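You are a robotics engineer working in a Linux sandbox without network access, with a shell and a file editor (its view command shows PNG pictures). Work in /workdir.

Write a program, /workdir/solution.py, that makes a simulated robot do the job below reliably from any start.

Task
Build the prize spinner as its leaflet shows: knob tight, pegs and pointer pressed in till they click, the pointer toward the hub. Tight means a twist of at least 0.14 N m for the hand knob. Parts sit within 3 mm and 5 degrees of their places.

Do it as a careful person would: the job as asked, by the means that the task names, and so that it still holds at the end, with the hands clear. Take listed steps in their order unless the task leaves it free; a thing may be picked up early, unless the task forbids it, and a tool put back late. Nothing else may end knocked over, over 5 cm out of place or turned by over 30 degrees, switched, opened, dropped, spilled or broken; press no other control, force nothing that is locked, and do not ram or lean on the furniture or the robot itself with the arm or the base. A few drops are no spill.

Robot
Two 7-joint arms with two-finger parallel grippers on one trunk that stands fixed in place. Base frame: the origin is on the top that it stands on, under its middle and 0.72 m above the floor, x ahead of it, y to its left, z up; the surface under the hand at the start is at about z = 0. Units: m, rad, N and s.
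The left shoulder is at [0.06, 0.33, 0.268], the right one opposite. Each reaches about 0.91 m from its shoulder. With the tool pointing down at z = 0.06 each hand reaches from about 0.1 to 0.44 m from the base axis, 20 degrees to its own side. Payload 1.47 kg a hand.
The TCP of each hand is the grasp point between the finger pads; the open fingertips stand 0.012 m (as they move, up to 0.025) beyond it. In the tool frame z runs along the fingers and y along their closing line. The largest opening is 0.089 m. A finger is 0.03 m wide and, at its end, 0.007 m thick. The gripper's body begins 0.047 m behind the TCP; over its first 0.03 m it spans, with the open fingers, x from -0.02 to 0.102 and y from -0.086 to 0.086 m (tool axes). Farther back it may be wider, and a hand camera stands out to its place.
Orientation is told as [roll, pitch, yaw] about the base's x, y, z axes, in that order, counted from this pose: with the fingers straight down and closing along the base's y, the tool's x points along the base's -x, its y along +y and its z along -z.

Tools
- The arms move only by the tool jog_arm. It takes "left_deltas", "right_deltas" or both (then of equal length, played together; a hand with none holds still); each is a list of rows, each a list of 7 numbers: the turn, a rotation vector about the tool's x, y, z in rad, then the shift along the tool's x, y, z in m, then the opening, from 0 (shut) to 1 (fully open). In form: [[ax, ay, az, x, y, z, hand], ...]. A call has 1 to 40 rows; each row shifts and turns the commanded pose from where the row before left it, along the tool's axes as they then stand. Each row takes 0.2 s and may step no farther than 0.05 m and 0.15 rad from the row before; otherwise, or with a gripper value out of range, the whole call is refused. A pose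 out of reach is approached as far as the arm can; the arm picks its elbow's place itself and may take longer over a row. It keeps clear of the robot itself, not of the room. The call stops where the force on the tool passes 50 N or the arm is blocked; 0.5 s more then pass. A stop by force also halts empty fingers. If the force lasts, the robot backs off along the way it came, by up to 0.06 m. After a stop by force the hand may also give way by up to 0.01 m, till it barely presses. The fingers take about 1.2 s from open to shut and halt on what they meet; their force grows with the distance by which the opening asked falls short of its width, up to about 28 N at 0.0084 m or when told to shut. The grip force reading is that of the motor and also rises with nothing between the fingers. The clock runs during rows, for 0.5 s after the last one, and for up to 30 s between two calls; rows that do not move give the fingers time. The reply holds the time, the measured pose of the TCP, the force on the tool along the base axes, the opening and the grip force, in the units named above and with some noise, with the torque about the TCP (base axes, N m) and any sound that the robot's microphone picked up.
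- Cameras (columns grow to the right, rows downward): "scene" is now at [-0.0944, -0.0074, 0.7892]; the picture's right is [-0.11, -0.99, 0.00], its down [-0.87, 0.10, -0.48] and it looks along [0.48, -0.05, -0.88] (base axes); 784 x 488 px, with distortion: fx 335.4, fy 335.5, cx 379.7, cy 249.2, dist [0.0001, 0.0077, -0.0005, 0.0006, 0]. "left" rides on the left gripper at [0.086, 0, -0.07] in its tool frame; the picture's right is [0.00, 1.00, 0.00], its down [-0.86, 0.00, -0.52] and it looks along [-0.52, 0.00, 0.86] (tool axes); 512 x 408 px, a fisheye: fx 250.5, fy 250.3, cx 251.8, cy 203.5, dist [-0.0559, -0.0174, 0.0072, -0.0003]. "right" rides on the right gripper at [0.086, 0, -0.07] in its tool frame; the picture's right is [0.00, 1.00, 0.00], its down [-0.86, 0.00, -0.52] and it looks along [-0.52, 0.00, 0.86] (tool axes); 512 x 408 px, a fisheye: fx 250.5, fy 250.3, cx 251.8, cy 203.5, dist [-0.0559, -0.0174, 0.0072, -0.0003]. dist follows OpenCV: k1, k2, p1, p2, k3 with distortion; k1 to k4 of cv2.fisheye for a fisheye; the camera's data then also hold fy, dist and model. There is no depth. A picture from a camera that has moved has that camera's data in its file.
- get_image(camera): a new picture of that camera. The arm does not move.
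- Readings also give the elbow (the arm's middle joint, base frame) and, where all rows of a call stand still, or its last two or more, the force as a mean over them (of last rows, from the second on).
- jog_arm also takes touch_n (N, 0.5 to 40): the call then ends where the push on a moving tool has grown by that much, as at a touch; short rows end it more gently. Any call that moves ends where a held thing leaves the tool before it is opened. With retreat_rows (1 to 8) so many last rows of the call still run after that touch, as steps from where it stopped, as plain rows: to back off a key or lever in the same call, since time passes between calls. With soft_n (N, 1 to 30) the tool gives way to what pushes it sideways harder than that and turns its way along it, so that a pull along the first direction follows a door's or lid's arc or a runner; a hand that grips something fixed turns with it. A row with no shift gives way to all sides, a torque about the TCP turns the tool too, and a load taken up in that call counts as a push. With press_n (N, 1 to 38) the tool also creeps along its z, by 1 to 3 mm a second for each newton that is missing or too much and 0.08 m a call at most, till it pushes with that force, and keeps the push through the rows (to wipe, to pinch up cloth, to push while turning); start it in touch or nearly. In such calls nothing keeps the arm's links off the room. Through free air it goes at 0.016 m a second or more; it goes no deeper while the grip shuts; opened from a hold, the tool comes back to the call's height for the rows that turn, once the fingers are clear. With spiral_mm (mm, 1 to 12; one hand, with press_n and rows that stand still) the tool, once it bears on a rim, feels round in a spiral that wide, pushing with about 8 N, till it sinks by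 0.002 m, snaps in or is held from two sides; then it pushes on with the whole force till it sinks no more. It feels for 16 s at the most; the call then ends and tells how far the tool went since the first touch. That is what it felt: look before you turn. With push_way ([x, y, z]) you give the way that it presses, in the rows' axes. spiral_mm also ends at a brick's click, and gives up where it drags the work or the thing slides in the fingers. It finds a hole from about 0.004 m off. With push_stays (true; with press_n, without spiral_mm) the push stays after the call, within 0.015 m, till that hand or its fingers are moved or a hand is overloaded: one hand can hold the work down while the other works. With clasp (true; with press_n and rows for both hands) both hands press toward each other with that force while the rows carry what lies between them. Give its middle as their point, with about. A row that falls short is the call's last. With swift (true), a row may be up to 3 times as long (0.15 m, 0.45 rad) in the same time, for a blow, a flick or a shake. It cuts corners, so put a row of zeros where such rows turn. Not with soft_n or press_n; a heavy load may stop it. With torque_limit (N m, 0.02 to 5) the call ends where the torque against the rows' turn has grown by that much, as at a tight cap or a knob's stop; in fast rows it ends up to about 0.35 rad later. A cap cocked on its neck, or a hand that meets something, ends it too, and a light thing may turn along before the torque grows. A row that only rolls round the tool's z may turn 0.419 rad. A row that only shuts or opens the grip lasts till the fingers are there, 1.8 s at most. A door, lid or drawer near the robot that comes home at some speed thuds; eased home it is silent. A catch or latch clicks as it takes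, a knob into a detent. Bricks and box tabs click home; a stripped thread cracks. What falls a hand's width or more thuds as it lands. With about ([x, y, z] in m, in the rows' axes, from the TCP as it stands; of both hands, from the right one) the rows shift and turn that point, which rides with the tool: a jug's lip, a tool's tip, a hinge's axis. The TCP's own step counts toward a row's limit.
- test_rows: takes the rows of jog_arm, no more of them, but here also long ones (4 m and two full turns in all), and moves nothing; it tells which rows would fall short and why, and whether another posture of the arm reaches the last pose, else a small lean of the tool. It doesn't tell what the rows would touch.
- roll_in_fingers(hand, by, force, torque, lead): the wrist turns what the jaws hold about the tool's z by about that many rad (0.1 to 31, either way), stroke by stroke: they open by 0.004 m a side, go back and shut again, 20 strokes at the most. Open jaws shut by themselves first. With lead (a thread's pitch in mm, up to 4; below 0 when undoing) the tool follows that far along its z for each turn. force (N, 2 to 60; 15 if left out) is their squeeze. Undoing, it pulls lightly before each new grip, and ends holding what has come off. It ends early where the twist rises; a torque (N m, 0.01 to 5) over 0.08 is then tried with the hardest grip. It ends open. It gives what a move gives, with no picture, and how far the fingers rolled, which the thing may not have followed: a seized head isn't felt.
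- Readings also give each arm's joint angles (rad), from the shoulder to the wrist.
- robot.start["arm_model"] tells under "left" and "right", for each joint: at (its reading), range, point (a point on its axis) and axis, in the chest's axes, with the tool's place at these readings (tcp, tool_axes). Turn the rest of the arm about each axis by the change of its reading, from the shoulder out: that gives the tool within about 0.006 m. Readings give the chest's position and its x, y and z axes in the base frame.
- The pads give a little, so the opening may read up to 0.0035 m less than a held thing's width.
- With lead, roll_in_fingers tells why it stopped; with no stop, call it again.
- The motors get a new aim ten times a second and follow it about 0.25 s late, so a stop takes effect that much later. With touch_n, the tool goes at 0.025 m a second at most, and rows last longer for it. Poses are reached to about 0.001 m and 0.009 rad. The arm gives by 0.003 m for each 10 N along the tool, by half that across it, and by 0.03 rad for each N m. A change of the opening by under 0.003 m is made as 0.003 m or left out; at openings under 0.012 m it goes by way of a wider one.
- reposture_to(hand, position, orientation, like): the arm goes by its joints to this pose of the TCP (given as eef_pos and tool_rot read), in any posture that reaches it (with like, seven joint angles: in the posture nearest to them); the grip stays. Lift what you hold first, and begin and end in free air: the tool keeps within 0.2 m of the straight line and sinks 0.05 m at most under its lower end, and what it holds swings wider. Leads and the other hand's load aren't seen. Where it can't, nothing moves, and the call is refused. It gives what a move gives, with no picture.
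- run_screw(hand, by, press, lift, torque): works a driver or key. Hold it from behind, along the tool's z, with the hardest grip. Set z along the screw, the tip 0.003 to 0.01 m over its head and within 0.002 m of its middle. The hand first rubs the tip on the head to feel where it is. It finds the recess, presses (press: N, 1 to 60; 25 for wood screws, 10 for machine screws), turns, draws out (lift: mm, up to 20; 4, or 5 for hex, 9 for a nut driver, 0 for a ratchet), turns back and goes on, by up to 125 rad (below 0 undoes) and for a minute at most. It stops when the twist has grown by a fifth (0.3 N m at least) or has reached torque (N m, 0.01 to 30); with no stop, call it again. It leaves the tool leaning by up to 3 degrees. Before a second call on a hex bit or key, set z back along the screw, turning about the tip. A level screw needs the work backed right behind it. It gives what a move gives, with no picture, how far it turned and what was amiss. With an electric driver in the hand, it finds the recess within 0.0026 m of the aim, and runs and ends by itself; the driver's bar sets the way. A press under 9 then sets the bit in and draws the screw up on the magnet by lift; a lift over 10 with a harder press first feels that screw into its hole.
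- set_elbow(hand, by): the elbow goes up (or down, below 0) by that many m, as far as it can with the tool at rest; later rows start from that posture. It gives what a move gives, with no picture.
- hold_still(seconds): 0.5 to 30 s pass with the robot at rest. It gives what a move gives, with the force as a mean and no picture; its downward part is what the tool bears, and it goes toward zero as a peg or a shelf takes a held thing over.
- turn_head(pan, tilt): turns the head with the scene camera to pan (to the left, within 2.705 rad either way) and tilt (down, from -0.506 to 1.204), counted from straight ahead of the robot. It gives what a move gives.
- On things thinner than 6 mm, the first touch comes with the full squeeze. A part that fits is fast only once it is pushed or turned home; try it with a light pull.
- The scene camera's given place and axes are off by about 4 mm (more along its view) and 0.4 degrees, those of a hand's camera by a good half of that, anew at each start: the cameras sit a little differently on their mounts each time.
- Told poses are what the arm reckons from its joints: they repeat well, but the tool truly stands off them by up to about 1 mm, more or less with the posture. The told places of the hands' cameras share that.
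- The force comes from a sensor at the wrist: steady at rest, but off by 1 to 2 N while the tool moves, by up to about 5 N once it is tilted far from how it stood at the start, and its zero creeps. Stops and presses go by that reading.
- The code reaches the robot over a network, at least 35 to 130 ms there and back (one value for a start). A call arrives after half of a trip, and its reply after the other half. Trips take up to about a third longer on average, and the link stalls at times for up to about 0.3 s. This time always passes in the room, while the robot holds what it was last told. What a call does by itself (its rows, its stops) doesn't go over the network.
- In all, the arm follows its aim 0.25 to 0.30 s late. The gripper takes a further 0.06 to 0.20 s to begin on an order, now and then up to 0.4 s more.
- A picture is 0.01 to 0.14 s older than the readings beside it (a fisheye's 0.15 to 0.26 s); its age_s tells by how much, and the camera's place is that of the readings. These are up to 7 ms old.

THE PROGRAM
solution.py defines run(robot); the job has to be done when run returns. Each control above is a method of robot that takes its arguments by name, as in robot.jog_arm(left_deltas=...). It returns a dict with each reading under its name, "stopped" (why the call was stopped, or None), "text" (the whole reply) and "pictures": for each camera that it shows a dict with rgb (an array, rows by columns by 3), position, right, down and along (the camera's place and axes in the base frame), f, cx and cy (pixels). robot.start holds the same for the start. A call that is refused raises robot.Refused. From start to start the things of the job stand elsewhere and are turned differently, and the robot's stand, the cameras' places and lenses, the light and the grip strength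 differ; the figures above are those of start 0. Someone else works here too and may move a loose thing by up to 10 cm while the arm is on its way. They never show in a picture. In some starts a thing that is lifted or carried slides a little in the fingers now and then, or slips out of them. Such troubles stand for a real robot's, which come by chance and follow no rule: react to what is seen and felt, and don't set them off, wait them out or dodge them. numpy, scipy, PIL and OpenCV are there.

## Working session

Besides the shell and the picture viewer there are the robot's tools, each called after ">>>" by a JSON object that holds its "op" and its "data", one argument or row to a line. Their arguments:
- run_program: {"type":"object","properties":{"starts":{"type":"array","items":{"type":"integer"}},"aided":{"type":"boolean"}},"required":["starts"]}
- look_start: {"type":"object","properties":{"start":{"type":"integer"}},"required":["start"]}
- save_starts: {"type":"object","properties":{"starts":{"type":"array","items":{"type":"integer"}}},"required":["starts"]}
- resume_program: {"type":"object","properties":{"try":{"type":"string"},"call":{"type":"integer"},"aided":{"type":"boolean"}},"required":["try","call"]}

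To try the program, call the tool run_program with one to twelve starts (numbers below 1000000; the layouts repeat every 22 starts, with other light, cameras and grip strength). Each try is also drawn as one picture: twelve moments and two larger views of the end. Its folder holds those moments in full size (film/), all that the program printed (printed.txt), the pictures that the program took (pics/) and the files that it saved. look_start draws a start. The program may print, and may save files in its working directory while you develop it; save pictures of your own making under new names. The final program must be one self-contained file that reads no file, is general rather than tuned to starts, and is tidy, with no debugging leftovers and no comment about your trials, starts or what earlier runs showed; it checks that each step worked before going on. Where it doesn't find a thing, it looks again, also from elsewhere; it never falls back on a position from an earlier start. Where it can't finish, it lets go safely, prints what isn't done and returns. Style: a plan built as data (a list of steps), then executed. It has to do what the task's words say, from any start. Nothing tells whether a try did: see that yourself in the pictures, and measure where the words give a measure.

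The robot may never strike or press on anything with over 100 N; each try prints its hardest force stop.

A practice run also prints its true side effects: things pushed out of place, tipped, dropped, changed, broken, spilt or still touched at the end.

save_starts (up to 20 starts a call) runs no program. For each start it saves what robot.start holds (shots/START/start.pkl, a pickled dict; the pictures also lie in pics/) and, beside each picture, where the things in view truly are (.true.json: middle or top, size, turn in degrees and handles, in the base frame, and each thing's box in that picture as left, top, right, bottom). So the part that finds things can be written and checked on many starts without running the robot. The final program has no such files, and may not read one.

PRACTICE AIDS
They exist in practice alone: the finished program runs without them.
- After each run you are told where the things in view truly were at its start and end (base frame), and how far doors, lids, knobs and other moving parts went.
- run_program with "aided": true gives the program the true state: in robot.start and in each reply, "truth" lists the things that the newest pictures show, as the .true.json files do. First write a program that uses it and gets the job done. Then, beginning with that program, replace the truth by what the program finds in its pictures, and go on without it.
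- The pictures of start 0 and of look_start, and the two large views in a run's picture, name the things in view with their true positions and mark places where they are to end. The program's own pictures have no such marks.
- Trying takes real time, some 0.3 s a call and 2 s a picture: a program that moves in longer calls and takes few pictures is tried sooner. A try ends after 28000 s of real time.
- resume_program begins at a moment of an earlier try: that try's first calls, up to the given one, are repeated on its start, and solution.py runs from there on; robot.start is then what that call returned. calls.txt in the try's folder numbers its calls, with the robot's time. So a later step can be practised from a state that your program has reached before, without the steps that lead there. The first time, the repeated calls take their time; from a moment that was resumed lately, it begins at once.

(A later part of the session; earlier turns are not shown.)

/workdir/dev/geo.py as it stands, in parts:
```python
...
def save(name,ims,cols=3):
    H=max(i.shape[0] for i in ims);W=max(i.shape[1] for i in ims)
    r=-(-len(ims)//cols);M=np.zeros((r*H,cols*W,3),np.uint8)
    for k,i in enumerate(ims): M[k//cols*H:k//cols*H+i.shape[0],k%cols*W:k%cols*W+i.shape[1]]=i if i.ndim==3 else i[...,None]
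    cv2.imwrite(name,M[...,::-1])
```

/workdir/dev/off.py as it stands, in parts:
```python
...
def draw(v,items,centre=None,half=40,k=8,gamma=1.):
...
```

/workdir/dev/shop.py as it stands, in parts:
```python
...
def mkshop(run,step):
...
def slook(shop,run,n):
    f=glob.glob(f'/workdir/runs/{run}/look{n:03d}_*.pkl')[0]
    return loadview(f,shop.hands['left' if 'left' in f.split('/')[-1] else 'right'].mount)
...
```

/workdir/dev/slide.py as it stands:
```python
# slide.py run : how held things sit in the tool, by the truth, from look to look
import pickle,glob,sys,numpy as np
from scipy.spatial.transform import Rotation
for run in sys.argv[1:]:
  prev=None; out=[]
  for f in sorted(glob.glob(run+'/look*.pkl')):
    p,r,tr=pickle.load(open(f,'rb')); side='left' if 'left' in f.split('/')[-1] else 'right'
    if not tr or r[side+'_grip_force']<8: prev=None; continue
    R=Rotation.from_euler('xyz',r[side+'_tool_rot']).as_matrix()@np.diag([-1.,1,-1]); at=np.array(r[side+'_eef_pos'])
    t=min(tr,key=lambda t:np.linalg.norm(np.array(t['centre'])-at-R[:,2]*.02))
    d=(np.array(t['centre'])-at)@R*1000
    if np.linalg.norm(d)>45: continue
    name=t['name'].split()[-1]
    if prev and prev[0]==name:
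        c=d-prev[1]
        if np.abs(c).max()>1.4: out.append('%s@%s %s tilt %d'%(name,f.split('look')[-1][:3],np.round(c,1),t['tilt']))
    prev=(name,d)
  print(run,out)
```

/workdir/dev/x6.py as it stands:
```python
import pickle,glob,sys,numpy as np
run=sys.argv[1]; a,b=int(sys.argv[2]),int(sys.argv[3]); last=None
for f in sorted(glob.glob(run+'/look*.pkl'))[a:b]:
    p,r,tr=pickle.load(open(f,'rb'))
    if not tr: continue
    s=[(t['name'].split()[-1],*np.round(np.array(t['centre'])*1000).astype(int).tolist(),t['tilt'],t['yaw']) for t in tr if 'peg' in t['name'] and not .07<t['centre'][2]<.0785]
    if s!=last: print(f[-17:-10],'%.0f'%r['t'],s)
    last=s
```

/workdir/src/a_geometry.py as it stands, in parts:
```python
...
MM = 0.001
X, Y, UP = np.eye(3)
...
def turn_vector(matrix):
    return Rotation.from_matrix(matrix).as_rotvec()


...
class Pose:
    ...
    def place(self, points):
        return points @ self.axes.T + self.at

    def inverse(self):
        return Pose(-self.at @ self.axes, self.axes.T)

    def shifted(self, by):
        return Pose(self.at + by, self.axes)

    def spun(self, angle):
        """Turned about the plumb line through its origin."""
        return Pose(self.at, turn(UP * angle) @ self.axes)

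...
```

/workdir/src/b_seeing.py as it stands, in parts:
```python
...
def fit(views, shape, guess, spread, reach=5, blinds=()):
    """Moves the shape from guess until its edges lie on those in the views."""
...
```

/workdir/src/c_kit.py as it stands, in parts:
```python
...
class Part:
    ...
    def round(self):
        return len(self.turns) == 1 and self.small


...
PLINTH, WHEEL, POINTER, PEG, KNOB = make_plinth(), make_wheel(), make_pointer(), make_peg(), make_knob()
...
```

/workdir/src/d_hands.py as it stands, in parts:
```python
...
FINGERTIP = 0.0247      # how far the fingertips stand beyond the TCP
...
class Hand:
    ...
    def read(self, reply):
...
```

>>> {"op": "run_program", "data": {
  "starts": [0,2,4,5,6,7,8,9],
  "aided": true
}}

```text
start 0: the program ran to its end; ended at 901 s after 530 calls; force stops 0; side effects: none; picture: runs/039_start0/film.png
truly, at the start (base frame, m): spinner plinth middle [0.304, -0.084, 0.055], turned -91.0 degrees; axle collar middle [0.233, 0.322, 0.019], turned -91.0 degrees; thrust bearing middle [0.232, 0.247, 0.017], turned -91.0 degrees; thick washer middle [0.366, -0.402, 0.022], turned -91.0 degrees; painted wheel middle [0.405, 0.268, 0.026], turned -91.0 degrees; wheel peg middle [0.222, -0.228, 0.029], turned -1.0 degrees; wheel peg middle [0.222, -0.286, 0.029], turned -1.0 degrees; wheel peg middle [0.221, -0.344, 0.029], turned -1.0 degrees; wheel peg middle [0.221, -0.402, 0.029], turned -1.0 degrees; wheel peg middle [0.282, -0.228, 0.029], turned -1.0 degrees; wheel peg middle [0.282, -0.286, 0.029], turned -1.0 degrees; wheel peg middle [0.281, -0.344, 0.029], turned -1.0 degrees; wheel peg middle [0.281, -0.402, 0.029], turned -1.0 degrees; hand knob middle [0.367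, -0.324, 0.023], turned -1.0 degrees; wheel pointer middle [0.366, -0.244, 0.046], turned -91.0 degrees; spinner board middle [0.344, -0.034, 0.013], turned -91.0 degrees
truly, at the end (base frame, m): spinner plinth middle [0.304, -0.084, 0.055], turned -91.0 degrees; thick washer middle [0.279, -0.084, 0.088], turned -145.0 degrees; painted wheel middle [0.279, -0.084, 0.072], turned -91.0 degrees; wheel peg middle [0.312, -0.009, 0.076], turned 172.0 degrees; wheel peg middle [0.247, -0.157, 0.075], turned 19.0 degrees; wheel peg middle [0.204, -0.113, 0.075], turned -25.0 degrees; wheel peg middle [0.353, -0.116, 0.076], turned 144.0 degrees; wheel peg middle [0.25, -0.009, 0.075], turned -127.0 degrees; wheel peg middle [0.308, -0.159, 0.076], turned 67.0 degrees; wheel peg middle [0.354, -0.054, 0.076], turned 163.0 degrees; wheel peg middle [0.206, -0.052, 0.075], turned -38.0 degrees; hand knob middle [0.279, -0.084, 0.102], turned 96.0 degrees; wheel pointer middle [0.386, -0.085, 0.056], turned -90.0 degrees; spinner board middle [0.344, -0.034, 0.013], turned -91.0 degrees; leaflet middle [0.626, -0.291, 0.133], turned -92.0 degrees; leaflet middle [0.632, 0.17, 0.133], turned -90.0 degrees

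start 2: the program ran to its end; ended at 897 s after 510 calls; force stops 0; side effects: none; picture: runs/039_start2/film.png
truly, at the start (base frame, m): spinner plinth middle [0.323, -0.092, 0.055], turned -90.0 degrees; axle collar middle [0.249, 0.313, 0.019], turned -90.0 degrees; thrust bearing middle [0.249, 0.238, 0.017], turned -90.0 degrees; thick washer middle [0.388, -0.41, 0.022], turned -90.0 degrees; painted wheel middle [0.422, 0.261, 0.026], turned -90.0 degrees; wheel peg middle [0.243, -0.237, 0.029], turned 0.0 degrees; wheel peg middle [0.243, -0.295, 0.029], turned 0.0 degrees; wheel peg middle [0.243, -0.353, 0.029], turned 0.0 degrees; wheel peg middle [0.243, -0.411, 0.029], turned 0.0 degrees; wheel peg middle [0.303, -0.237, 0.029], turned 0.0 degrees; wheel peg middle [0.303, -0.295, 0.029], turned 0.0 degrees; wheel peg middle [0.303, -0.353, 0.029], turned 0.0 degrees; wheel peg middle [0.303, -0.411, 0.029], turned 0.0 degrees; hand knob middle [0.388, -0.332, 0.023], turned 0.0 degrees; wheel pointer middle [0.387, -0.252, 0.046], turned -90.0 degrees; spinner board middle [0.364, -0.042, 0.013], turned -90.0 degrees
truly, at the end (base frame, m): spinner plinth middle [0.324, -0.093, 0.055], turned -90.0 degrees; thick washer middle [0.299, -0.093, 0.088], turned -148.0 degrees; painted wheel middle [0.299, -0.092, 0.072], turned -90.0 degrees; wheel peg middle [0.268, -0.018, 0.076], turned -129.0 degrees; wheel peg middle [0.225, -0.123, 0.076], turned -21.0 degrees; wheel peg middle [0.225, -0.062, 0.075], turned -43.0 degrees; wheel peg middle [0.374, -0.123, 0.075], turned 143.0 degrees; wheel peg middle [0.374, -0.062, 0.075], turned 151.0 degrees; wheel peg middle [0.33, -0.167, 0.075], turned 70.0 degrees;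 wheel peg middle [0.268, -0.167, 0.075], turned 38.0 degrees; wheel peg middle [0.33, -0.018, 0.075], turned -127.0 degrees; hand knob middle [0.299, -0.093, 0.102], turned 97.0 degrees; wheel pointer middle [0.405, -0.093, 0.056], turned -91.0 degrees; spinner board middle [0.364, -0.043, 0.013], turned -90.0 degrees; leaflet middle [0.632, -0.27, 0.133], turned -90.0 degrees; leaflet middle [0.632, 0.17, 0.133], turned -90.0 degrees

start 4: the program ran to its end; ended at 958 s after 544 calls; force stops 0; side effects: none; picture: runs/039_start4/film.png
truly, at the start (base frame, m): spinner plinth middle [0.322, -0.085, 0.055], turned -90.0 degrees; axle collar middle [0.246, 0.32, 0.019], turned -90.0 degrees; thrust bearing middle [0.246, 0.245, 0.017], turned -90.0 degrees; thick washer middle [0.388, -0.403, 0.022], turned -90.0 degrees; painted wheel middle [0.419, 0.268, 0.026], turned -90.0 degrees; wheel peg middle [0.242, -0.23, 0.029], turned 0.0 degrees; wheel peg middle [0.243, -0.288, 0.029], turned 0.0 degrees; wheel peg middle [0.243, -0.346, 0.029], turned 0.0 degrees; wheel peg middle [0.243, -0.404, 0.029], turned 0.0 degrees; wheel peg middle [0.302, -0.23, 0.029], turned 0.0 degrees; wheel peg middle [0.303, -0.288, 0.029], turned 0.0 degrees; wheel peg middle [0.303, -0.346, 0.029], turned 0.0 degrees; wheel peg middle [0.303, -0.404, 0.029], turned 0.0 degrees; hand knob middle [0.388, -0.325, 0.023], turned 0.0 degrees; wheel pointer middle [0.386, -0.245, 0.046], turned -90.0 degrees; spinner board middle [0.362, -0.035, 0.013], turned -90.0 degrees
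truly, at the end (base frame, m): spinner plinth middle [0.322, -0.085, 0.055], turned -90.0 degrees; painted wheel middle [0.297, -0.085, 0.072], turned -90.0 degrees; wheel peg middle [0.266, -0.011, 0.076], turned -137.0 degrees; wheel peg middle [0.267, -0.159, 0.075], turned 23.0 degrees; wheel peg middle [0.223, -0.054, 0.076], turned -52.0 degrees; wheel peg middle [0.372, -0.115, 0.076], turned 145.0 degrees; wheel peg middle [0.371, -0.053, 0.075], turned 155.0 degrees; wheel peg middle [0.223, -0.116, 0.075], turned -20.0 degrees; wheel peg middle [0.329, -0.159, 0.076], turned 59.0 degrees; wheel peg middle [0.328, -0.01, 0.076], turned -128.0 degrees; hand knob middle [0.297, -0.085, 0.102], turned 96.0 degrees; wheel pointer middle [0.404, -0.085, 0.056], turned -91.0 degrees; spinner board middle [0.362, -0.035, 0.013], turned -90.0 degrees; leaflet middle [0.632, -0.27, 0.133], turned -90.0 degrees; leaflet middle [0.632, 0.17, 0.133], turned -90.0 degrees

start 5: the program ran to its end; ended at 956 s after 541 calls; force stops 0; side effects: none; picture: runs/039_start5/film.png
truly, at the start (base frame, m): spinner plinth middle [0.302, -0.073, 0.055], turned -88.0 degrees; axle collar middle [0.21, 0.328, 0.019], turned -88.0 degrees; thrust bearing middle [0.213, 0.253, 0.017], turned -88.0 degrees; thick washer middle [0.38, -0.388, 0.022], turned -88.0 degrees; painted wheel middle [0.385, 0.283, 0.026], turned -88.0 degrees; wheel peg middle [0.228, -0.222, 0.029], turned 2.0 degrees; wheel peg middle [0.231, -0.28, 0.029], turned 2.0 degrees; wheel peg middle [0.233, -0.338, 0.029], turned 2.0 degrees; wheel peg middle [0.236, -0.396, 0.029], turned 2.0 degrees; wheel peg middle [0.288, -0.219, 0.029], turned 2.0 degrees; wheel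 peg middle [0.291, -0.277, 0.029], turned 2.0 degrees; wheel peg middle [0.293, -0.335, 0.029], turned 2.0 degrees; wheel peg middle [0.296, -0.393, 0.029], turned 2.0 degrees; hand knob middle [0.377, -0.31, 0.023], turned 2.0 degrees; wheel pointer middle [0.372, -0.231, 0.046], turned -88.0 degrees; spinner board middle [0.34, -0.022, 0.013], turned -88.0 degrees
truly, at the end (base frame, m): spinner plinth middle [0.301, -0.074, 0.055], turned -89.0 degrees; thick washer middle [0.277, -0.075, 0.088], turned -145.0 degrees; painted wheel middle [0.276, -0.075, 0.072], turned -87.0 degrees; wheel peg middle [0.242, -0.002, 0.075], turned -134.0 degrees; wheel peg middle [0.249, -0.15, 0.076], turned 24.0 degrees; wheel peg middle [0.204, -0.109, 0.075], turned -5.0 degrees; wheel peg middle [0.352, -0.102, 0.076], turned 147.0 degrees; wheel peg middle [0.349, -0.04, 0.075], turned 152.0 degrees; wheel peg middle [0.201, -0.047, 0.075], turned -64.0 degrees; wheel peg middle [0.311, -0.147, 0.076], turned 65.0 degrees; wheel peg middle [0.304, 0.001, 0.076], turned -127.0 degrees; hand knob middle [0.276, -0.075, 0.102], turned 98.0 degrees; wheel pointer middle [0.383, -0.073, 0.056], turned -90.0 degrees; spinner board middle [0.34, -0.022, 0.013], turned -88.0 degrees; leaflet middle [0.632, 0.22, 0.133], turned -90.0 degrees; leaflet middle [0.632, -0.22, 0.133], turned -90.0 degrees

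start 6: the program ran to its end; ended at 1182 s after 604 calls; force stops 1, the hardest at 61 N; side effects: none; picture: runs/039_start6/film.png
truly, at the start (base frame, m): spinner plinth middle [0.318, -0.094, 0.055], turned -90.0 degrees; axle collar middle [0.24, 0.31, 0.019], turned -90.0 degrees; thrust bearing middle [0.241, 0.235, 0.017], turned -90.0 degrees; thick washer middle [0.384, -0.412, 0.022], turned -90.0 degrees; painted wheel middle [0.414, 0.259, 0.026], turned -90.0 degrees; wheel peg middle [0.238, -0.24, 0.029], turned 0.0 degrees; wheel peg middle [0.239, -0.298, 0.029], turned 0.0 degrees; wheel peg middle [0.239, -0.356, 0.029], turned 0.0 degrees; wheel peg middle [0.239, -0.414, 0.029], turned 0.0 degrees; wheel peg middle [0.298, -0.24, 0.029], turned 0.0 degrees; wheel peg middle [0.299, -0.298, 0.029], turned 0.0 degrees; wheel peg middle [0.299, -0.356, 0.029], turned 0.0 degrees; wheel peg middle [0.299, -0.414, 0.029], turned 0.0 degrees; hand knob middle [0.384, -0.334, 0.023], turned 0.0 degrees; wheel pointer middle [0.382, -0.254, 0.046], turned -90.0 degrees; spinner board middle [0.357, -0.044, 0.013], turned -90.0 degrees
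truly, at the end (base frame, m): spinner plinth middle [0.317, -0.095, 0.055], turned -90.0 degrees; thick washer middle [0.292, -0.094, 0.088], turned 167.0 degrees; painted wheel middle [0.292, -0.094, 0.072], turned -135.0 degrees; wheel peg middle [0.219, -0.063, 0.075], turned -90.0 degrees; wheel peg middle [0.285, -0.198, 0.024], turned -49.0 degrees; wheel peg middle [0.324, -0.02, 0.076], turned -132.0 degrees; wheel peg middle [0.367, -0.126, 0.076], turned 146.0 degrees; wheel peg middle [0.218, -0.124, 0.076], turned -23.0 degrees; wheel peg middle [0.262, -0.167, 0.075], turned 26.0 degrees; wheel peg middle [0.262, -0.019, 0.077], turned -91.0 degrees; wheel peg middle [0.367, -0.064, 0.076], turned -172.0 degrees; hand knob middle [0.292, -0.094, 0.102], turned 97.0 degrees; wheel pointer middle [0.382, -0.254, 0.046], turned -90.0 degrees; spinner board middle [0.357, -0.044, 0.013], turned -90.0 degrees; leaflet middle [0.632, 0.17, 0.133], turned -90.0 degrees; leaflet middle [0.632, -0.27, 0.133], turned -90.0 degrees

start 7: the program ran to its end; ended at 939 s after 533 calls; force stops 0; side effects: none; picture: runs/039_start7/film.png
truly, at the start (base frame, m): spinner plinth middle [0.305, -0.073, 0.055], turned -92.0 degrees; axle collar middle [0.241, 0.334, 0.019], turned -92.0 degrees; thrust bearing middle [0.239, 0.259, 0.017], turned -92.0 degrees; thick washer middle [0.361, -0.392, 0.022], turned -92.0 degrees; painted wheel middle [0.412, 0.277, 0.026], turned -92.0 degrees; wheel peg middle [0.221, -0.216, 0.029], turned -2.0 degrees; wheel peg middle [0.22, -0.274, 0.029], turned -2.0 degrees; wheel peg middle [0.218, -0.332, 0.029], turned -2.0 degrees; wheel peg middle [0.216, -0.39, 0.029], turned -2.0 degrees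; wheel peg middle [0.281, -0.217, 0.029], turned -2.0 degrees; wheel peg middle [0.28, -0.275, 0.029], turned -2.0 degrees; wheel peg middle [0.278, -0.333, 0.029], turned -2.0 degrees; wheel peg middle [0.276, -0.391, 0.029], turned -2.0 degrees; hand knob middle [0.363, -0.314, 0.023], turned -2.0 degrees; wheel pointer middle [0.364, -0.234, 0.046], turned -92.0 degrees; spinner board middle [0.346, -0.024, 0.013], turned -92.0 degrees
truly, at the end (base frame, m): spinner plinth middle [0.305, -0.073, 0.055], turned -92.0 degrees; thick washer middle [0.28, -0.072, 0.088], turned -144.0 degrees; painted wheel middle [0.28, -0.072, 0.072], turned -92.0 degrees; wheel peg middle [0.356, -0.044, 0.075], turned 127.0 degrees; wheel peg middle [0.247, -0.145, 0.076], turned 17.0 degrees; wheel peg middle [0.207, -0.038, 0.075], turned -65.0 degrees; wheel peg middle [0.354, -0.105, 0.076], turned 141.0 degrees; wheel peg middle [0.314, 0.001, 0.076], turned 174.0 degrees; wheel peg middle [0.205, -0.1, 0.075], turned -25.0 degrees; wheel peg middle [0.308, -0.147, 0.076], turned 68.0 degrees; wheel peg middle [0.252, 0.004, 0.076], turned -86.0 degrees; hand knob middle [0.28, -0.072, 0.102], turned 94.0 degrees; wheel pointer middle [0.386, -0.076, 0.056], turned -91.0 degrees; spinner board middle [0.346, -0.024, 0.013], turned -92.0 degrees; leaflet middle [0.632, 0.22, 0.133], turned -90.0 degrees; leaflet middle [0.632, -0.22, 0.133], turned -90.0 degrees

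start 8: the program ran to its end; ended at 1374 s after 794 calls; force stops 0; side effects: none; picture: runs/039_start8/film.png
truly, at the start (base frame, m): spinner plinth middle [0.31, -0.084, 0.055], turned -90.0 degrees; axle collar middle [0.233, 0.32, 0.019], turned -90.0 degrees; thrust bearing middle [0.233, 0.245, 0.017], turned -90.0 degrees; thick washer middle [0.376, -0.402, 0.022], turned -90.0 degrees; painted wheel middle [0.406, 0.269, 0.026], turned -90.0 degrees; wheel peg middle [0.23, -0.23, 0.029], turned 0.0 degrees; wheel peg middle [0.231, -0.288, 0.029], turned 0.0 degrees; wheel peg middle [0.231, -0.346, 0.029], turned 0.0 degrees; wheel peg middle [0.231, -0.404, 0.029], turned 0.0 degrees; wheel peg middle [0.29, -0.23, 0.029], turned 0.0 degrees; wheel peg middle [0.291, -0.288, 0.029], turned 0.0 degrees; wheel peg middle [0.291, -0.346, 0.029], turned 0.0 degrees; wheel peg middle [0.291, -0.404, 0.029], turned 0.0 degrees; hand knob middle [0.376, -0.324, 0.023], turned 0.0 degrees; wheel pointer middle [0.374, -0.244, 0.046], turned -90.0 degrees; spinner board middle [0.35, -0.034, 0.013], turned -90.0 degrees
truly, at the end (base frame, m): spinner plinth middle [0.31, -0.085, 0.055], turned -90.0 degrees; thick washer middle [0.285, -0.085, 0.088], turned -170.0 degrees; painted wheel middle [0.285, -0.084, 0.072], turned -89.0 degrees; wheel peg middle [0.253, -0.011, 0.075], turned -140.0 degrees; wheel peg middle [0.211, -0.116, 0.076], turned -24.0 degrees; wheel peg middle [0.21, -0.055, 0.075], turned -50.0 degrees; wheel peg middle [0.359, -0.114, 0.076], turned 146.0 degrees; wheel peg middle [0.359, -0.053, 0.075], turned 152.0 degrees; wheel peg middle [0.255, -0.159, 0.075], turned 23.0 degrees; wheel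 peg middle [0.317, -0.158, 0.075], turned 64.0 degrees; wheel peg middle [0.315, -0.01, 0.076], turned -127.0 degrees; hand knob middle [0.285, -0.085, 0.102], turned 97.0 degrees; wheel pointer middle [0.416, -0.322, 0.021], turned -171.0 degrees; spinner board middle [0.35, -0.035, 0.013], turned -90.0 degrees; leaflet middle [0.632, 0.17, 0.133], turned -90.0 degrees; leaflet middle [0.63, -0.285, 0.133], turned -90.0 degrees

start 9: the program ran to its end; ended at 950 s after 549 calls; force stops 0; side effects: none; picture: runs/039_start9/film.png
truly, at the start (base frame, m): spinner plinth middle [0.314, -0.082, 0.055], turned -90.0 degrees; axle collar middle [0.237, 0.323, 0.019], turned -90.0 degrees; thrust bearing middle [0.237, 0.248, 0.017], turned -90.0 degrees; thick washer middle [0.381, -0.4, 0.022], turned -90.0 degrees; painted wheel middle [0.41, 0.272, 0.026], turned -90.0 degrees; wheel peg middle [0.235, -0.227, 0.029], turned 0.0 degrees; wheel peg middle [0.236, -0.285, 0.029], turned 0.0 degrees; wheel peg middle [0.236, -0.343, 0.029], turned 0.0 degrees; wheel peg middle [0.236, -0.401, 0.029], turned 0.0 degrees; wheel peg middle [0.295, -0.227, 0.029], turned 0.0 degrees; wheel peg middle [0.296, -0.285, 0.029], turned 0.0 degrees; wheel peg middle [0.296, -0.343, 0.029], turned 0.0 degrees; wheel peg middle [0.296, -0.401, 0.029], turned 0.0 degrees; hand knob middle [0.381, -0.322, 0.023], turned 0.0 degrees; wheel pointer middle [0.379, -0.242, 0.046], turned -90.0 degrees; spinner board middle [0.354, -0.032, 0.013], turned -90.0 degrees
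truly, at the end (base frame, m): spinner plinth middle [0.314, -0.083, 0.055], turned -90.0 degrees; thick washer middle [0.289, -0.082, 0.088], turned -159.0 degrees; painted wheel middle [0.289, -0.082, 0.072], turned -90.0 degrees; wheel peg middle [0.258, -0.008, 0.075], turned -135.0 degrees; wheel peg middle [0.259, -0.157, 0.075], turned 23.0 degrees; wheel peg middle [0.215, -0.052, 0.075], turned -41.0 degrees; wheel peg middle [0.364, -0.113, 0.076], turned 145.0 degrees; wheel peg middle [0.364, -0.051, 0.076], turned 154.0 degrees; wheel peg middle [0.215, -0.114, 0.076], turned -20.0 degrees; wheel peg middle [0.321, -0.156, 0.075], turned 82.0 degrees; wheel peg middle [0.32, -0.008, 0.075], turned -126.0 degrees; hand knob middle [0.289, -0.083, 0.102], turned 96.0 degrees; wheel pointer middle [0.396, -0.083, 0.056], turned -90.0 degrees; spinner board middle [0.354, -0.032, 0.013], turned -90.0 degrees; leaflet middle [0.632, -0.27, 0.133], turned -90.0 degrees; leaflet middle [0.632, 0.17, 0.133], turned -90.0 degrees
```

```bash
cd /workdir; for s in 0 2 4 5 6 7 8 9; do echo "#### $s"; K='^[a-zA-Z]|^ ~.*(thud|left the tool|force on|blocked)|slid|resync|survey.*XX|^ pointer' D='^== |slope' python3 dev/sum.py runs/039_start$s | cut -c1-200 | head -24; done; python3 dev/slide.py runs/039_start*
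```

```text
#### 0
 resync left [-1.81 0.64 0.3] [-0.00 0.00 -0.]
   > <slid? 1.68 0.77>
 pointer [-0.34 0.27 0.] 0.93 93
The spinner is built.
#### 2
 pointer [-0.87 -0.49 0.] 0.90 93
The spinner is built.
#### 4
put the wheel on the axle: the wheel did not slide onto the axle
   > <slid? 2.65 0.59>
 resync right [-0.57 -0.62 -1.6] [-0.00 0.00 -0.00]
   > <slid? 1.71 0.61>
   > <slid? 2.24 0.71>
 pointer [-0.66 0.89 0.] 0.90 92
The spinner is built.
#### 5
 pointer [-0.68 0.13 0.] 0.91 92
The spinner is built.
#### 6
 resync left [0.45 0.59 1.81] [-0.00 -0.00 -0.00]
 resync right [-1.41 -0.23 -1.7] [-0. 0.00 -0.00]
 ~ 222 jog_arm ['heard: thud', 'stopped in row 7 (right hand): the held thing left the tool; the commanded pose is now the measured one']
press in peg 2: the peg slipped out of the fingers
press in peg 8: the peg is nowhere to be seen
 resync right [5.85 1.83 16.79] [0.03 0.00 0.00]
 ~ 488 jog_arm ['stops so far: 1, the hardest at 61 N', 'stopped in row 1 (right hand): the force on the tool passed its limit at 61 N (the readings are from after the stop); the commanded pose is now
press in peg 8: the right arm was stopped: stopped in row 1 (right hand): the force on the tool passed its limit at 61 N (the readings are from after the stop); the commanded pose is now the measured 
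 resync right [-0.6 -0.2 -2.] [-0.01 -0.00 -0.00]
press in peg 8: the peg is nowhere to be seen
press in peg 8: the peg is nowhere to be seen
press in peg 8: the peg could not be picked up
press in peg 8: the peg is nowhere to be seen
press in peg 8: the peg is nowhere to be seen
press in peg 8: the peg is nowhere to be seen
Not done: press in peg 8; turn the wheel on after peg 8; check the pegs; press in the pointer; look the spinner over; clear the hand away
#### 7
 resync left [-0.8 -0.1 -1.7] [-0.00 -0.00 0.00]
 resync right [-0.66 -1.05 -2.1] [0.00 -0.00 0.00]
   > <slid? 3.05 0.86>
 pointer [-0.07 0.90 0.] 0.91 92
The spinner is built.
#### 8
   > <slid? 2.57 0.59>
 resync right [-0.07 -0.03 -1.97] [-0.00 0.00 -0.00]
press in the pointer: the pointer missed its socket
 resync right [-2.4 -0.2 -0.32] [0.00 -0.00 0.00]
press in the pointer: the pointer missed its socket
press in the pointer: the pointer missed its socket
 resync right [-1.7 -0.8 -0.83] [-0.00 0.00 0.00]
press in the pointer: the pointer is nowhere to be seen
press in the pointer: the pointer is nowhere to be seen
press in the pointer: the pointer is nowhere to be seen
press in the pointer: the pointer is nowhere to be seen
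press in the pointer: the pointer is nowhere to be seen
Not done: press in the pointer; look the spinner over; clear the hand away
#### 9
 pointer [0.27 0.45 0.] 0.95 92
The spinner is built.
runs/039_start0 ['peg@043 [-0.6 -1.1  2. ] tilt 3']
runs/039_start2 ['peg@065 [ 1.4  0.5 -0. ] tilt 2']
runs/039_start4 ['wheel@022 [0.6 0.5 3.4] tilt 0', 'washer@033 [1.5 0.7 0.7] tilt 1']
runs/039_start5 []
runs/039_start6 []
runs/039_start7 ['peg@056 [-0.4  0.5  2.9] tilt 3']
runs/039_start8 ['knob@037 [-0.2  0.1  2.1] tilt 2']
runs/039_start9 ['peg@063 [ 1.8 -0.6 -0.3] tilt 3']
```

```bash
cd /workdir && python3 dev/sum.py runs/039_start8 'press in the pointer' | cut -c1-420 | head -40; grep -n "leaflet" runs/039_start8/printed.txt | head
```

```text
== press in the pointer (call 538, look 96, t 911)
 T look 96 [342, -259, 200] []
 found pointer [(380.7, -244.2, 14, 0.89)]
 T look 97 [376, -215, 180] []
 found pointer [(380.7, -244.4, 14, 0.82)]
 found pointer [(380.7, -244.4, 14, 0.82)]
 grasp: 4 free, hits 0, first 0
 T look 98 [381, -244, 123] []
 found pointer [(380.6, -244.5, 14, 0.94)]
 foot [380.71 -244.45 14.16]
 found pointer [(380.6, -244.5, 14, 0.94)]
 grasp: 4 free, hits 0, first 0
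 gripped 0.02 [0.47 -0.20 -0.3]
 T look 99 [381, -245, 85] [('pointer', 374, -244, 46, 0)]
 centred by 0.26
 hold pointer [3.02 -0.00 0.00] [-0. -2.46 -0.53] sup 0.69 124 tw 0.27
 T look 100 [398, -84, 132] [('pointer', 390, -83, 94, 2)]
 hold pointer [1.45 0.01 -0.06] [-0. -1.45 -0.02] sup 0.73 125 tw -0.17
 socket [284.99 -84.87 37.47] 0.26 1.0 28
   > #0(0.2,-0.7)-0.5/1.4 #0(0.6,-0.5)-0.6/4.6 #1(0.3,-0.3)-0.6/4.6 #2(0.6,0.)-0.6/4.4 #3(0.8,0.2)-0.5/3.3 #4(0.1,-0.6)-0.6/5.0 #5(0.8,-0.1)-0.4/4.4 #6(-0.3,0.6)-0.3/4.2 #7(0.2,-1.)-0.6/3.5 #8(1.2,0.5)-0.3/2.7 #9(-0.8,0.6)-0.3/4.5 #10(0.5,-0.8)-0.5/4.0 #11(0.4,0.7)-0.7/4.6 #12(-0.6,-0.5)-0.4/4.6 #13(1.1,0.2)-0.5/4.8 #14(-1.2,0.7)-0.2/4.6 #15(-0.6,-1.5)-0.4/3.8 #16(0.2,0.6)-0.5/3.6 #17(-1.5,0.)-0.4/3.7 #18(-0.1,-1.3)-
press in the pointer: the pointer missed its socket
 resync right [-2.4 -0.2 -0.32] [0.00 -0.00 0.00]
 T look 101 [286, -55, 209] [('pointer', 286, -48, 171, 0)]
 follow [284.99 -83.98 60.47] yaw 0.65 tilt 0.02 sup 0.91 122
 survey 0 True 0.00 0.81
 survey 1 True 0.00 1.00
 survey 2 True 0.00 1.00
 survey 3 True 0.00 1.00
 survey 4 True 0.00 1.00
 survey 5 True 0.00 1.00
 survey 6 True 0.00 1.00
 survey 7 True 0.00 1.00
 plinth yaw 0.12
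 T look 102 [399, -83, 132] [('pointer', 389, -83, 94, 4)]
 hold pointer [-0.12 -0.00 0.00] [0. 0.32 0.02] sup 0.73 125 tw 0.24
 socket [284.96 -85.10 37.47] 0.34 1.0 28
   > #0(0.2,0.3)-0.5/2.7 #1(0.5,0.5)-0.5/1.6 #2(0.1,0.2)-0.5/1.9 #3(0.4,0.8)-0.3/0.5 #3(0.6,0.9)-0.5/4.8 #4(-0.,-0.2)-0.4/3.8 #5(1.,-0.2)-0.3/3.9 #6(-0.,0.8)-0.4/4.4 #7(0.3,0.)-0.5/3.2 #8(1.1,0.3)-0.5/4.5 #9(-0.6,0.6)-0.4/3.4 #10(0.7,-0.3)-0.3/3.0 #11(0.1,1.)-0.5/3.8 #12(-0.6,0.3)-0.4/3.9 #13(0.5,0.5)-0.5/3.8 #14(-0.9,1.1)-0.6/4.6 #15(-0.2,-0.9)-0.6/4.2 #16(0.7,0.9)-0.4/4.2 #17(-0.7,0.4)-0.5/3.0 #18(0.5,-0.5)-0.5/4.6
press in the pointer: the pointer missed its socket
 T look 103 [285, -54, 210] [('pointer', 285, -47, 172, 1)]
 follow [285.00 -83.94 60.46] yaw 0.65 tilt 0.01 sup 0.88 123
```

```bash
cd /workdir && python3 dev/x6.py runs/039_start6 44 52; D='survey' python3 dev/sum.py runs/039_start6 'press in peg 8' | cut -c1-260 | head -50
```

```text
look044 435 [('peg', 238, -240, 29, 0, 0.0), ('peg', 239, -298, 29, 0, 0.0), ('peg', 239, -356, 29, 0, 0.0), ('peg', 239, -414, 29, 0, 0.0), ('peg', 298, -240, 29, 0, 0.0), ('peg', 324, -170, 106, 2, 70.0), ('peg', 299, -356, 29, 0, 0.0), ('peg', 299, -414, 29, 0, 0.0)]
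look045 458 [('peg', 238, -240, 29, 0, 0.0), ('peg', 239, -298, 29, 0, 0.0), ('peg', 239, -356, 29, 0, 0.0), ('peg', 240, -414, 29, 0, 0.0), ('peg', 298, -240, 29, 0, 0.0), ('peg', 299, -356, 29, 0, 0.0), ('peg', 300, -414, 29, 0, 0.0)]
look048 478 [('peg', 238, -240, 29, 0, 0.0), ('peg', 238, -297, 29, 0, 0.0), ('peg', 239, -356, 29, 0, 0.0), ('peg', 240, -414, 29, 0, 0.0), ('peg', 298, -240, 29, 0, 0.0), ('peg', 299, -356, 29, 0, 0.0), ('peg', 300, -414, 29, 0, 0.0)]
look049 485 [('peg', 238, -240, 29, 0, 0.0), ('peg', 284, -197, 25, 129, -52.0), ('peg', 239, -356, 29, 0, 0.0), ('peg', 239, -414, 29, 0, 0.0), ('peg', 298, -240, 29, 0, 0.0), ('peg', 299, -356, 29, 0, 0.0), ('peg', 299, -414, 29, 0, 0.0)]
== press in peg 8 (call 467, look 91, t 866)
 T look 91 [342, -259, 200] []
 T look 92 [332, -153, 200] []
 T look 93 [348, -368, 200] []
 T look 94 [270, -250, 200] []
 T look 95 [398, -250, 200] []
press in peg 8: the peg is nowhere to be seen
 T look 96 [293, -65, 210] []
 follow [291.69 -94.46 59.93] yaw -45.69 tilt 0.03 sup 0.92 133
 plinth yaw -0.46
 T look 97 [341, -259, 201] []
 T look 98 [333, -153, 200] []
 found peg [(285.6, -187.5, 14, 0.92)]
 T look 99 [271, -161, 179] []
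 found peg [(286.7, -189.3, 12, 0.74)]
 grasp: 1 free, hits 36, first 26
 resync right [5.85 1.83 16.79] [0.03 0.00 0.00]
 ~ 488 jog_arm ['stops so far: 1, the hardest at 61 N', 'stopped in row 1 (right hand): the force on the tool passed its limit at 61 N (the readings are from after the stop); the commanded pose is now the measured one']
press in peg 8: the right arm was stopped: stopped in row 1 (right hand): the force on the tool passed its limit at 61 N (the readings are from after the stop); the commanded pose is now the measured one
 ~ 489 jog_arm ['stops so far: 1, the hardest at 61 N']
 ~ 490 jog_arm ['stops so far: 1, the hardest at 61 N']
 resync right [-0.6 -0.2 -2.] [-0.01 -0.00 -0.00]
 ~ 491 jog_arm ['stops so far: 1, the hardest at 61 N']
 ~ 492 jog_arm ['stops so far: 1, the hardest at 61 N']
 T look 100 [294, -64, 210] []
 follow [291.80 -94.34 59.94] yaw -45.37 tilt 0.02 sup 0.95 133
 plinth yaw -0.34
 ~ 494 jog_arm ['stops so far: 1, the hardest at 61 N']
 T look 101 [341, -259, 200] []
 ~ 496 jog_arm ['stops so far: 1, the hardest at 61 N']
 T look 102 [333, -152, 200] []
 ~ 498 jog_arm ['stops so far: 1, the hardest at 61 N']
 T look 103 [348, -368, 200] []
 ~ 500 jog_arm ['stops so far: 1, the hardest at 61 N']
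 T look 104 [270, -251, 200] []
 ~ 502 jog_arm ['stops so far: 1, the hardest at 61 N']
 T look 105 [399, -250, 199] []
press in peg 8: the peg is nowhere to be seen
 ~ 504 jog_arm ['stops so far: 1, the hardest at 61 N']
 T look 106 [294, -64, 210] []
 follow [291.65 -94.25 59.92] yaw -45.45 tilt 0.00 sup 0.94 134
 plinth yaw -0.44
 ~ 506 jog_arm ['stops so far: 1, the hardest at 61 N']
 T look 107 [341, -259, 200] []
 ~ 508 jog_arm ['stops so far: 1, the hardest at 61 N']
 T look 108 [333, -152, 200] []
 ~ 510 jog_arm ['stops so far: 1, the hardest at 61 N']
 T look 109 [347, -369, 200] []
 ~ 512 jog_arm ['stops so far: 1, the hardest at 61 N']
 T look 110 [270, -251, 200] []
```

```bash
cd /workdir && D='survey' python3 dev/sum.py runs/039_start4 'put the wheel' 'screw the knob' | cut -c1-500 | head -50; grep -h -A1 "slid?" runs/039_start*/printed.txt | cut -c1-150
```

```text
== put the wheel on the axle (call 65, look 18, t 90)
 T look 18 [401, 298, 179] []
 found wheel [(418.8, 268.3, 11.9, 0.98)]
 found pointer [(416.7, 303.7, 12, 0.62)]
 grasp: 15 free, hits 0, first 2
 T look 19 [420, 269, 83] [('wheel', 419, 268, 26, 0)]
 found wheel [(418.5, 268.3, 12.2, 0.96)]
 grasp: 15 free, hits 0, first 2
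 gripped 0.03 [-0.40 0.30 0.19]
 T look 20 [418, 269, 49] [('wheel', 418, 269, 26, 0)]
 centred by -0.10
 hold wheel [-0.96 0.03 0.00] [-0.00 0.05 -2.92] sup 0.94 181 tw -0.97
 T look 21 [296, 44, 189] [('wheel', 297, 44, 165, 0)]
 follow [297.14 -84.62 35.84] yaw 0.20 tilt 0.12 sup 0.95 78
 hold wheel [-0.00 -0.02 0.00] [-0.00 0.00 -0.01] sup 0.96 181 tw -0.01
put the wheel on the axle: the wheel did not slide onto the axle
 T look 22 [325, -95, 210] [('wheel', 325, -95, 183, 0)]
 follow [297.35 -84.79 35.08] yaw 0.65 tilt 0.00 sup 1.00 18
 T look 23 [298, 45, 190] [('wheel', 298, 45, 162, 0)]
 follow [296.99 -85.41 35.80] yaw 0.36 tilt 0.19 sup 0.98 77
   > <slid? 2.65 0.59>
 hold wheel [0.19 -0.15 3.83] [-0.11 -0.26 -0.11] sup 0.94 183 tw 2.66
   > #0(-0.4,-0.1)-1./0.2 #0(0.,-0.3)-2.1/-0.2 #0(-0.2,-0.1)-3.2/-0.2
 lowered to [-0.20 -0.04 24.11] [-0.3 -0.4 -1.9]
 T look 24 [297, -85, 160] []
 follow [297.24 -84.52 58.31] yaw 0.58 tilt 0.04 sup 0.98 215
 seated wheel [-0.13 -0.27 0.82] 0.97
== set up the right camera (call 100, look 25, t 138)
 T look 25 [299, -54, 179] []
 T look 26 [300, -54, 179] []
 T look 27 [270, -75, 179] []
 T look 28 [281, -59, 178] []
 calibrate right [2.85 1.17 -5.46] [0.03 0.29 -0.23] [297.41 -83.74 60.83] 0.30 0.20
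== put the washer on the axle (call 109, look 29, t 154)
 T look 29 [341, -259, 200] []
 found washer [(389.6, -401.4, 20, 0.84)]
 T look 30 [398, -373, 180] []
 found washer [(389.8, -401.7, 20, 0.96)]
 found knob [(389, -328.1, 12, 0.6)]
 grasp: 40 free, hits 0, first 0
 T look 31 [391, -402, 69] [('washer', 388, -403, 22, 0)]
 found washer [(387.7, -402.7, 20, 0.71)]
 foot [389.58 -402.50 22.62]
 found washer [(387.6, -402.8, 20, 0.71)]
 grasp: 40 free, hits 0, first 0
 gripped 0.02 [0.34 0.36 -0.4]
 T look 32 [388, -402, 45] [('washer', 388, -402, 22, 0)]
 centred by 0.19
 hold washer [1.49 0. 0.00] [0. 1.68 -0.] sup 0.87 50 tw 1.38
 T look 33 [297, -83, 138] [('washer', 297, -84, 114, 1)]
   slid? 1.6895995461517788 0.7763290405273438
   hold peg [-0.0739 -0.018   1.8148] [ 0.     -0.4535 -0.    ] sup 0.88 34 tw 1.69
--
   slid? 2.6598963254695778 0.5909669399261475
   hold wheel [ 0.1989 -0.1548  3.8379] [-0.1121 -0.2665 -0.1136] sup 0.94 183 tw 2.66
--
   slid? 1.7197240148491415 0.6157137751579285
   hold peg [-0.4027  0.0007  2.4017] [-0.      0.1389  0.    ] sup 0.71 45 tw 1.72
--
   slid? 2.2443469302335295 0.7193101644515991
   hold peg [-0.1954  0.0036  2.3917] [ 0.     -0.7622 -0.    ] sup 0.74 56 tw 2.24
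--
   slid? 3.059717450154549 0.8616149425506592
   hold peg [ 2.0611 -0.0001  0.4173] [ 0.     -2.1392  0.    ] sup 0.86 44 tw 3.06
--
   slid? 2.576178767986159 0.5952380895614624
   hold knob [-0.1471  0.0064  2.4461] [ 0.     -1.0175  0.    ] sup 0.79 42 tw 2.58
```

```bash
cd /workdir && grep -h "hold pointer" runs/03[89]_start*/printed.txt | cut -c1-120; cat > dev/x7.py <<'E'
exec(open('/workdir/dev/shop.py').read())
ims=[]
for run,n in (('039_start8',99),('039_start8',100),('039_start9',None)):
    shop=mkshop(run,25)
    if n is None: n=len(glob.glob(f'/workdir/runs/{run}/look*'))-2
    v=slook(shop,run,n); print(v.tool.at)
    pose=v.tool@Pose(np.array([0,0,FINGERTIP+.0465]),np.diag([1.,-1,-1]))
    for sp in ([2*MM,MM,0,0,0,0.03],):
        s=fit([v],POINTER.shape,pose,sp,3); print(s.support,(s.pose.at-pose.at)/MM)
    ims.append(draw(v,[],pose.place(UP*.035),60,5,.7)); ims.append(draw(v,[(POINTER.shape,s.pose)],pose.place(UP*.035),60,5,.7))
save('v/p8.png',ims[0::2]+ims[1::2],3)
E
python3 dev/x7.py
```

```text
   hold pointer [ 2.053 -0.007 -0.003] [-0.     -1.6024 -0.6342] sup 0.76 118
   hold pointer [-1.313  -0.0101  0.0387] [ 0.      0.9418 -0.5957] sup 0.72 117
   hold pointer [ 2.2448 -0.0083  0.0031] [ 0.     -2.0549 -0.3336] sup 0.63 124
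   hold pointer [-0.3472 -0.0008  0.012 ] [-0.      0.3548 -0.3822] sup 0.67 130
   hold pointer [2.5245 0.002  0.0023] [-0.     -2.5519 -0.589 ] sup 0.67 125
   hold pointer [-2.506  -0.0277  0.1094] [ 0.      1.7884 -0.1593] sup 0.72 124
   hold pointer [-0.3112 -0.0043  0.0039] [0.     0.232  0.1434] sup 0.67 124
   hold pointer [ 0.0702  0.0008 -0.0006] [ 0.     -0.1187 -0.0994] sup 0.70 124
   hold pointer [-0.1105 -0.0014  0.0012] [ 0.      0.106  -0.4373] sup 0.74 124
   hold pointer [ 0.2511  0.0052 -0.0022] [-0.     -0.2635  0.156 ] sup 0.70 124
   hold pointer [ 0.3619  0.0008 -0.0001] [-0.     -0.4532 -0.7646] sup 0.67 131 tw -0.14
   hold pointer [ 0.5627  0.0088 -0.0046] [-0.     -0.6019  0.2216] sup 0.79 130 tw -0.11
   hold pointer [ 0.0836 -0.0002  0.0001] [-0.     -0.8627  0.7438] sup 0.66 130 tw -0.88
   hold pointer [ 0.3633 -0.0055 -0.0052] [-0.     -0.505  -0.0983] sup 0.73 130 tw -0.20
   hold pointer [0.8498 0.0012 0.0026] [ 0.     -0.0323 -3.108 ] sup 0.59 122 tw 0.81
   hold pointer [0.6581 0.0366 0.0016] [ 0.     -0.8614  0.2928] sup 0.60 122 tw -0.30
   hold pointer [ 0.6806 -0.0007  0.0001] [-0.     -0.9636 -0.5172] sup 0.78 123 tw -0.40
   hold pointer [-0.3499 -0.0028  0.0058] [0.     0.0255 1.4883] sup 0.81 122 tw -0.32
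   hold pointer [0.253  0.     0.0008] [-0.     -0.2837 -2.2772] sup 0.68 124 tw -0.06
   hold pointer [ 1.3657  0.0544 -0.0026] [-0.     -1.2243  0.4151] sup 0.75 125 tw -0.00
   hold pointer [ 3.0232 -0.0048  0.003 ] [-0.     -2.4684 -0.531 ] sup 0.69 124 tw 0.27
   hold pointer [ 1.4538  0.0112 -0.0612] [-0.     -1.4545 -0.0282] sup 0.73 125 tw -0.17
   hold pointer [-0.1238 -0.001   0.0084] [0.     0.3266 0.0277] sup 0.73 125 tw 0.24
   hold pointer [-0.1426 -0.0011  0.0088] [ 0.      0.2073 -0.0002] sup 0.71 125 tw 0.09
   hold pointer [ 1.7201 -0.0008 -0.0016] [-0.     -1.5648 -0.0645] sup 0.76 125 tw -0.03
   hold pointer [-0.9586 -0.0006  0.0271] [-0.      0.5296 -0.7233] sup 0.81 124 tw -0.37
[ 0.38 -0.24  0.08]
0.7147597670555115 [-1.45  0.15 -0.  ]
[ 0.4  -0.08  0.13]
0.7471897006034851 [-1.31 -0.47  0.05]
[ 0.4  -0.08  0.13]
0.8920440673828125 [-1.19 -0.19  0.03]
```

View /workdir/v/p8.png

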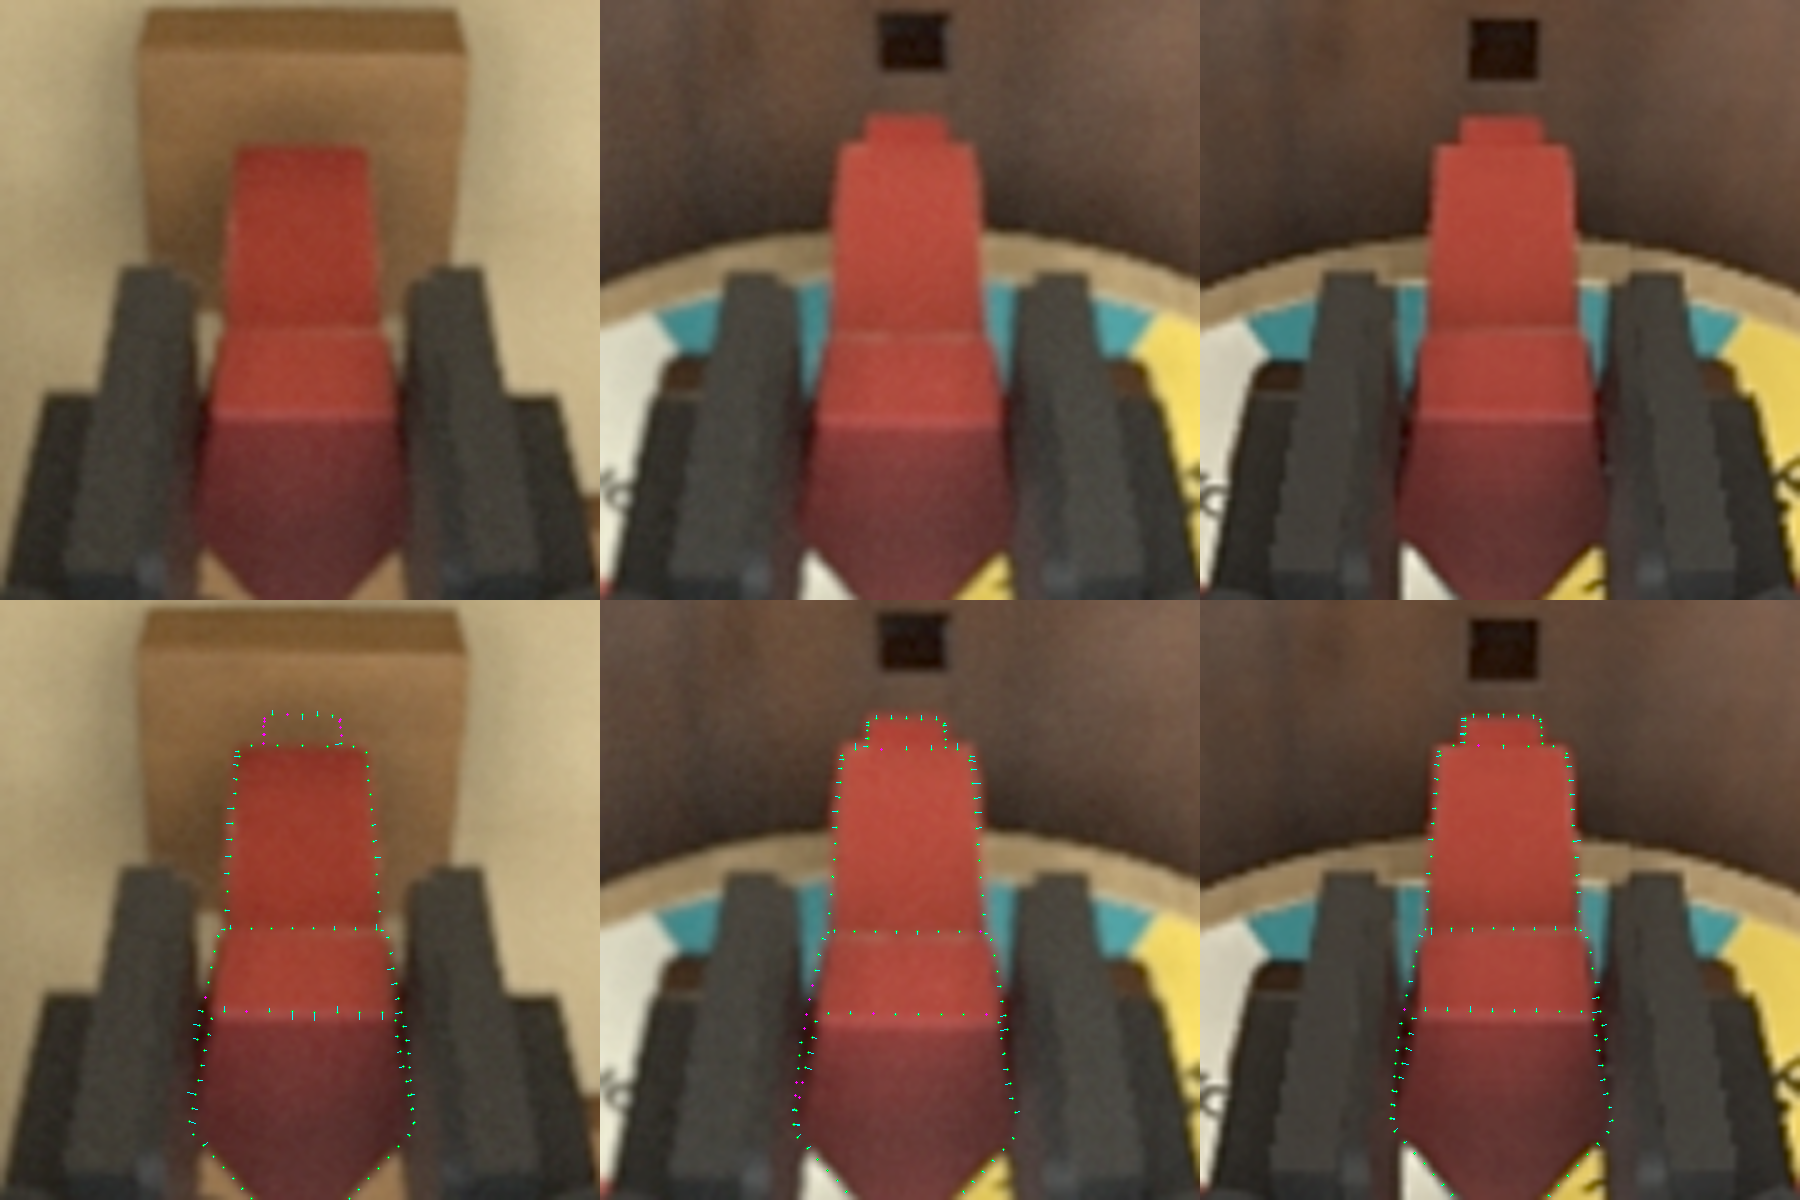

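```bash
cd /workdir && cat > dev/x7.py <<'E'
exec(open('/workdir/dev/shop.py').read())
ims=[]
run='039_start8'; shop=mkshop(run,25)
pose=Pose(np.array([.3806,-.2445,.014+shop.height_error])).spun(0.0)
v=slook(shop,run,99); hold=v.tool.inverse()@pose; hold=hold.shifted(-Y*hold.at[1]); print(hold.at/MM, shop.height_error)
for n in (99,100):
    v=slook(shop,run,n); before=v.tool@hold.shifted(Y*np.median(shop.hands['right'].middles))
    for sp in ([2*MM,0,0,0,.02,.03],[2*MM,0,0,0,0,.03]):
      for reach in (3,8):
        s=fit([v],POINTER.shape,before,sp,reach); c=before.inverse()@s.pose; print(n,sp[4],reach,round(s.support,2),c.at/MM,np.degrees(turn_vector(c.axes)))
        if sp[4]: ims.append(draw(v,[(POINTER.shape,s.pose)],before.place(UP*.035),60,4,.7))
    hold=v.tool.inverse()@fit([v],POINTER.shape,before,[2*MM,0,0,0,.02,.03],8).pose
save('v/p8.png',ims,4)
E
python3 dev/x7.py
```

```text
[-0.64  0.   69.42] 0.0014754763678395469
99 0.02 3 0.56 [0.09 0.   0.  ] [-0.   -0.26  3.58]
99 0.02 8 0.57 [0.04 0.   0.  ] [-0.   -0.22  3.73]
99 0 3 0.56 [-0.26  0.    0.  ] [-0.    0.    3.67]
99 0 8 0.56 [-0.24  0.    0.  ] [-0.    0.    3.72]
100 0.02 3 0.68 [0.87 0.   0.  ] [ 0.   -1.19 -1.73]
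100 0.02 8 0.68 [0.87 0.   0.  ] [ 0.   -1.19 -1.72]
100 0 3 0.69 [0.87 0.   0.  ] [ 0.    0.   -2.23]
100 0 8 0.71 [ 1.01 -0.    0.  ] [-0.   -0.   -2.75]
```

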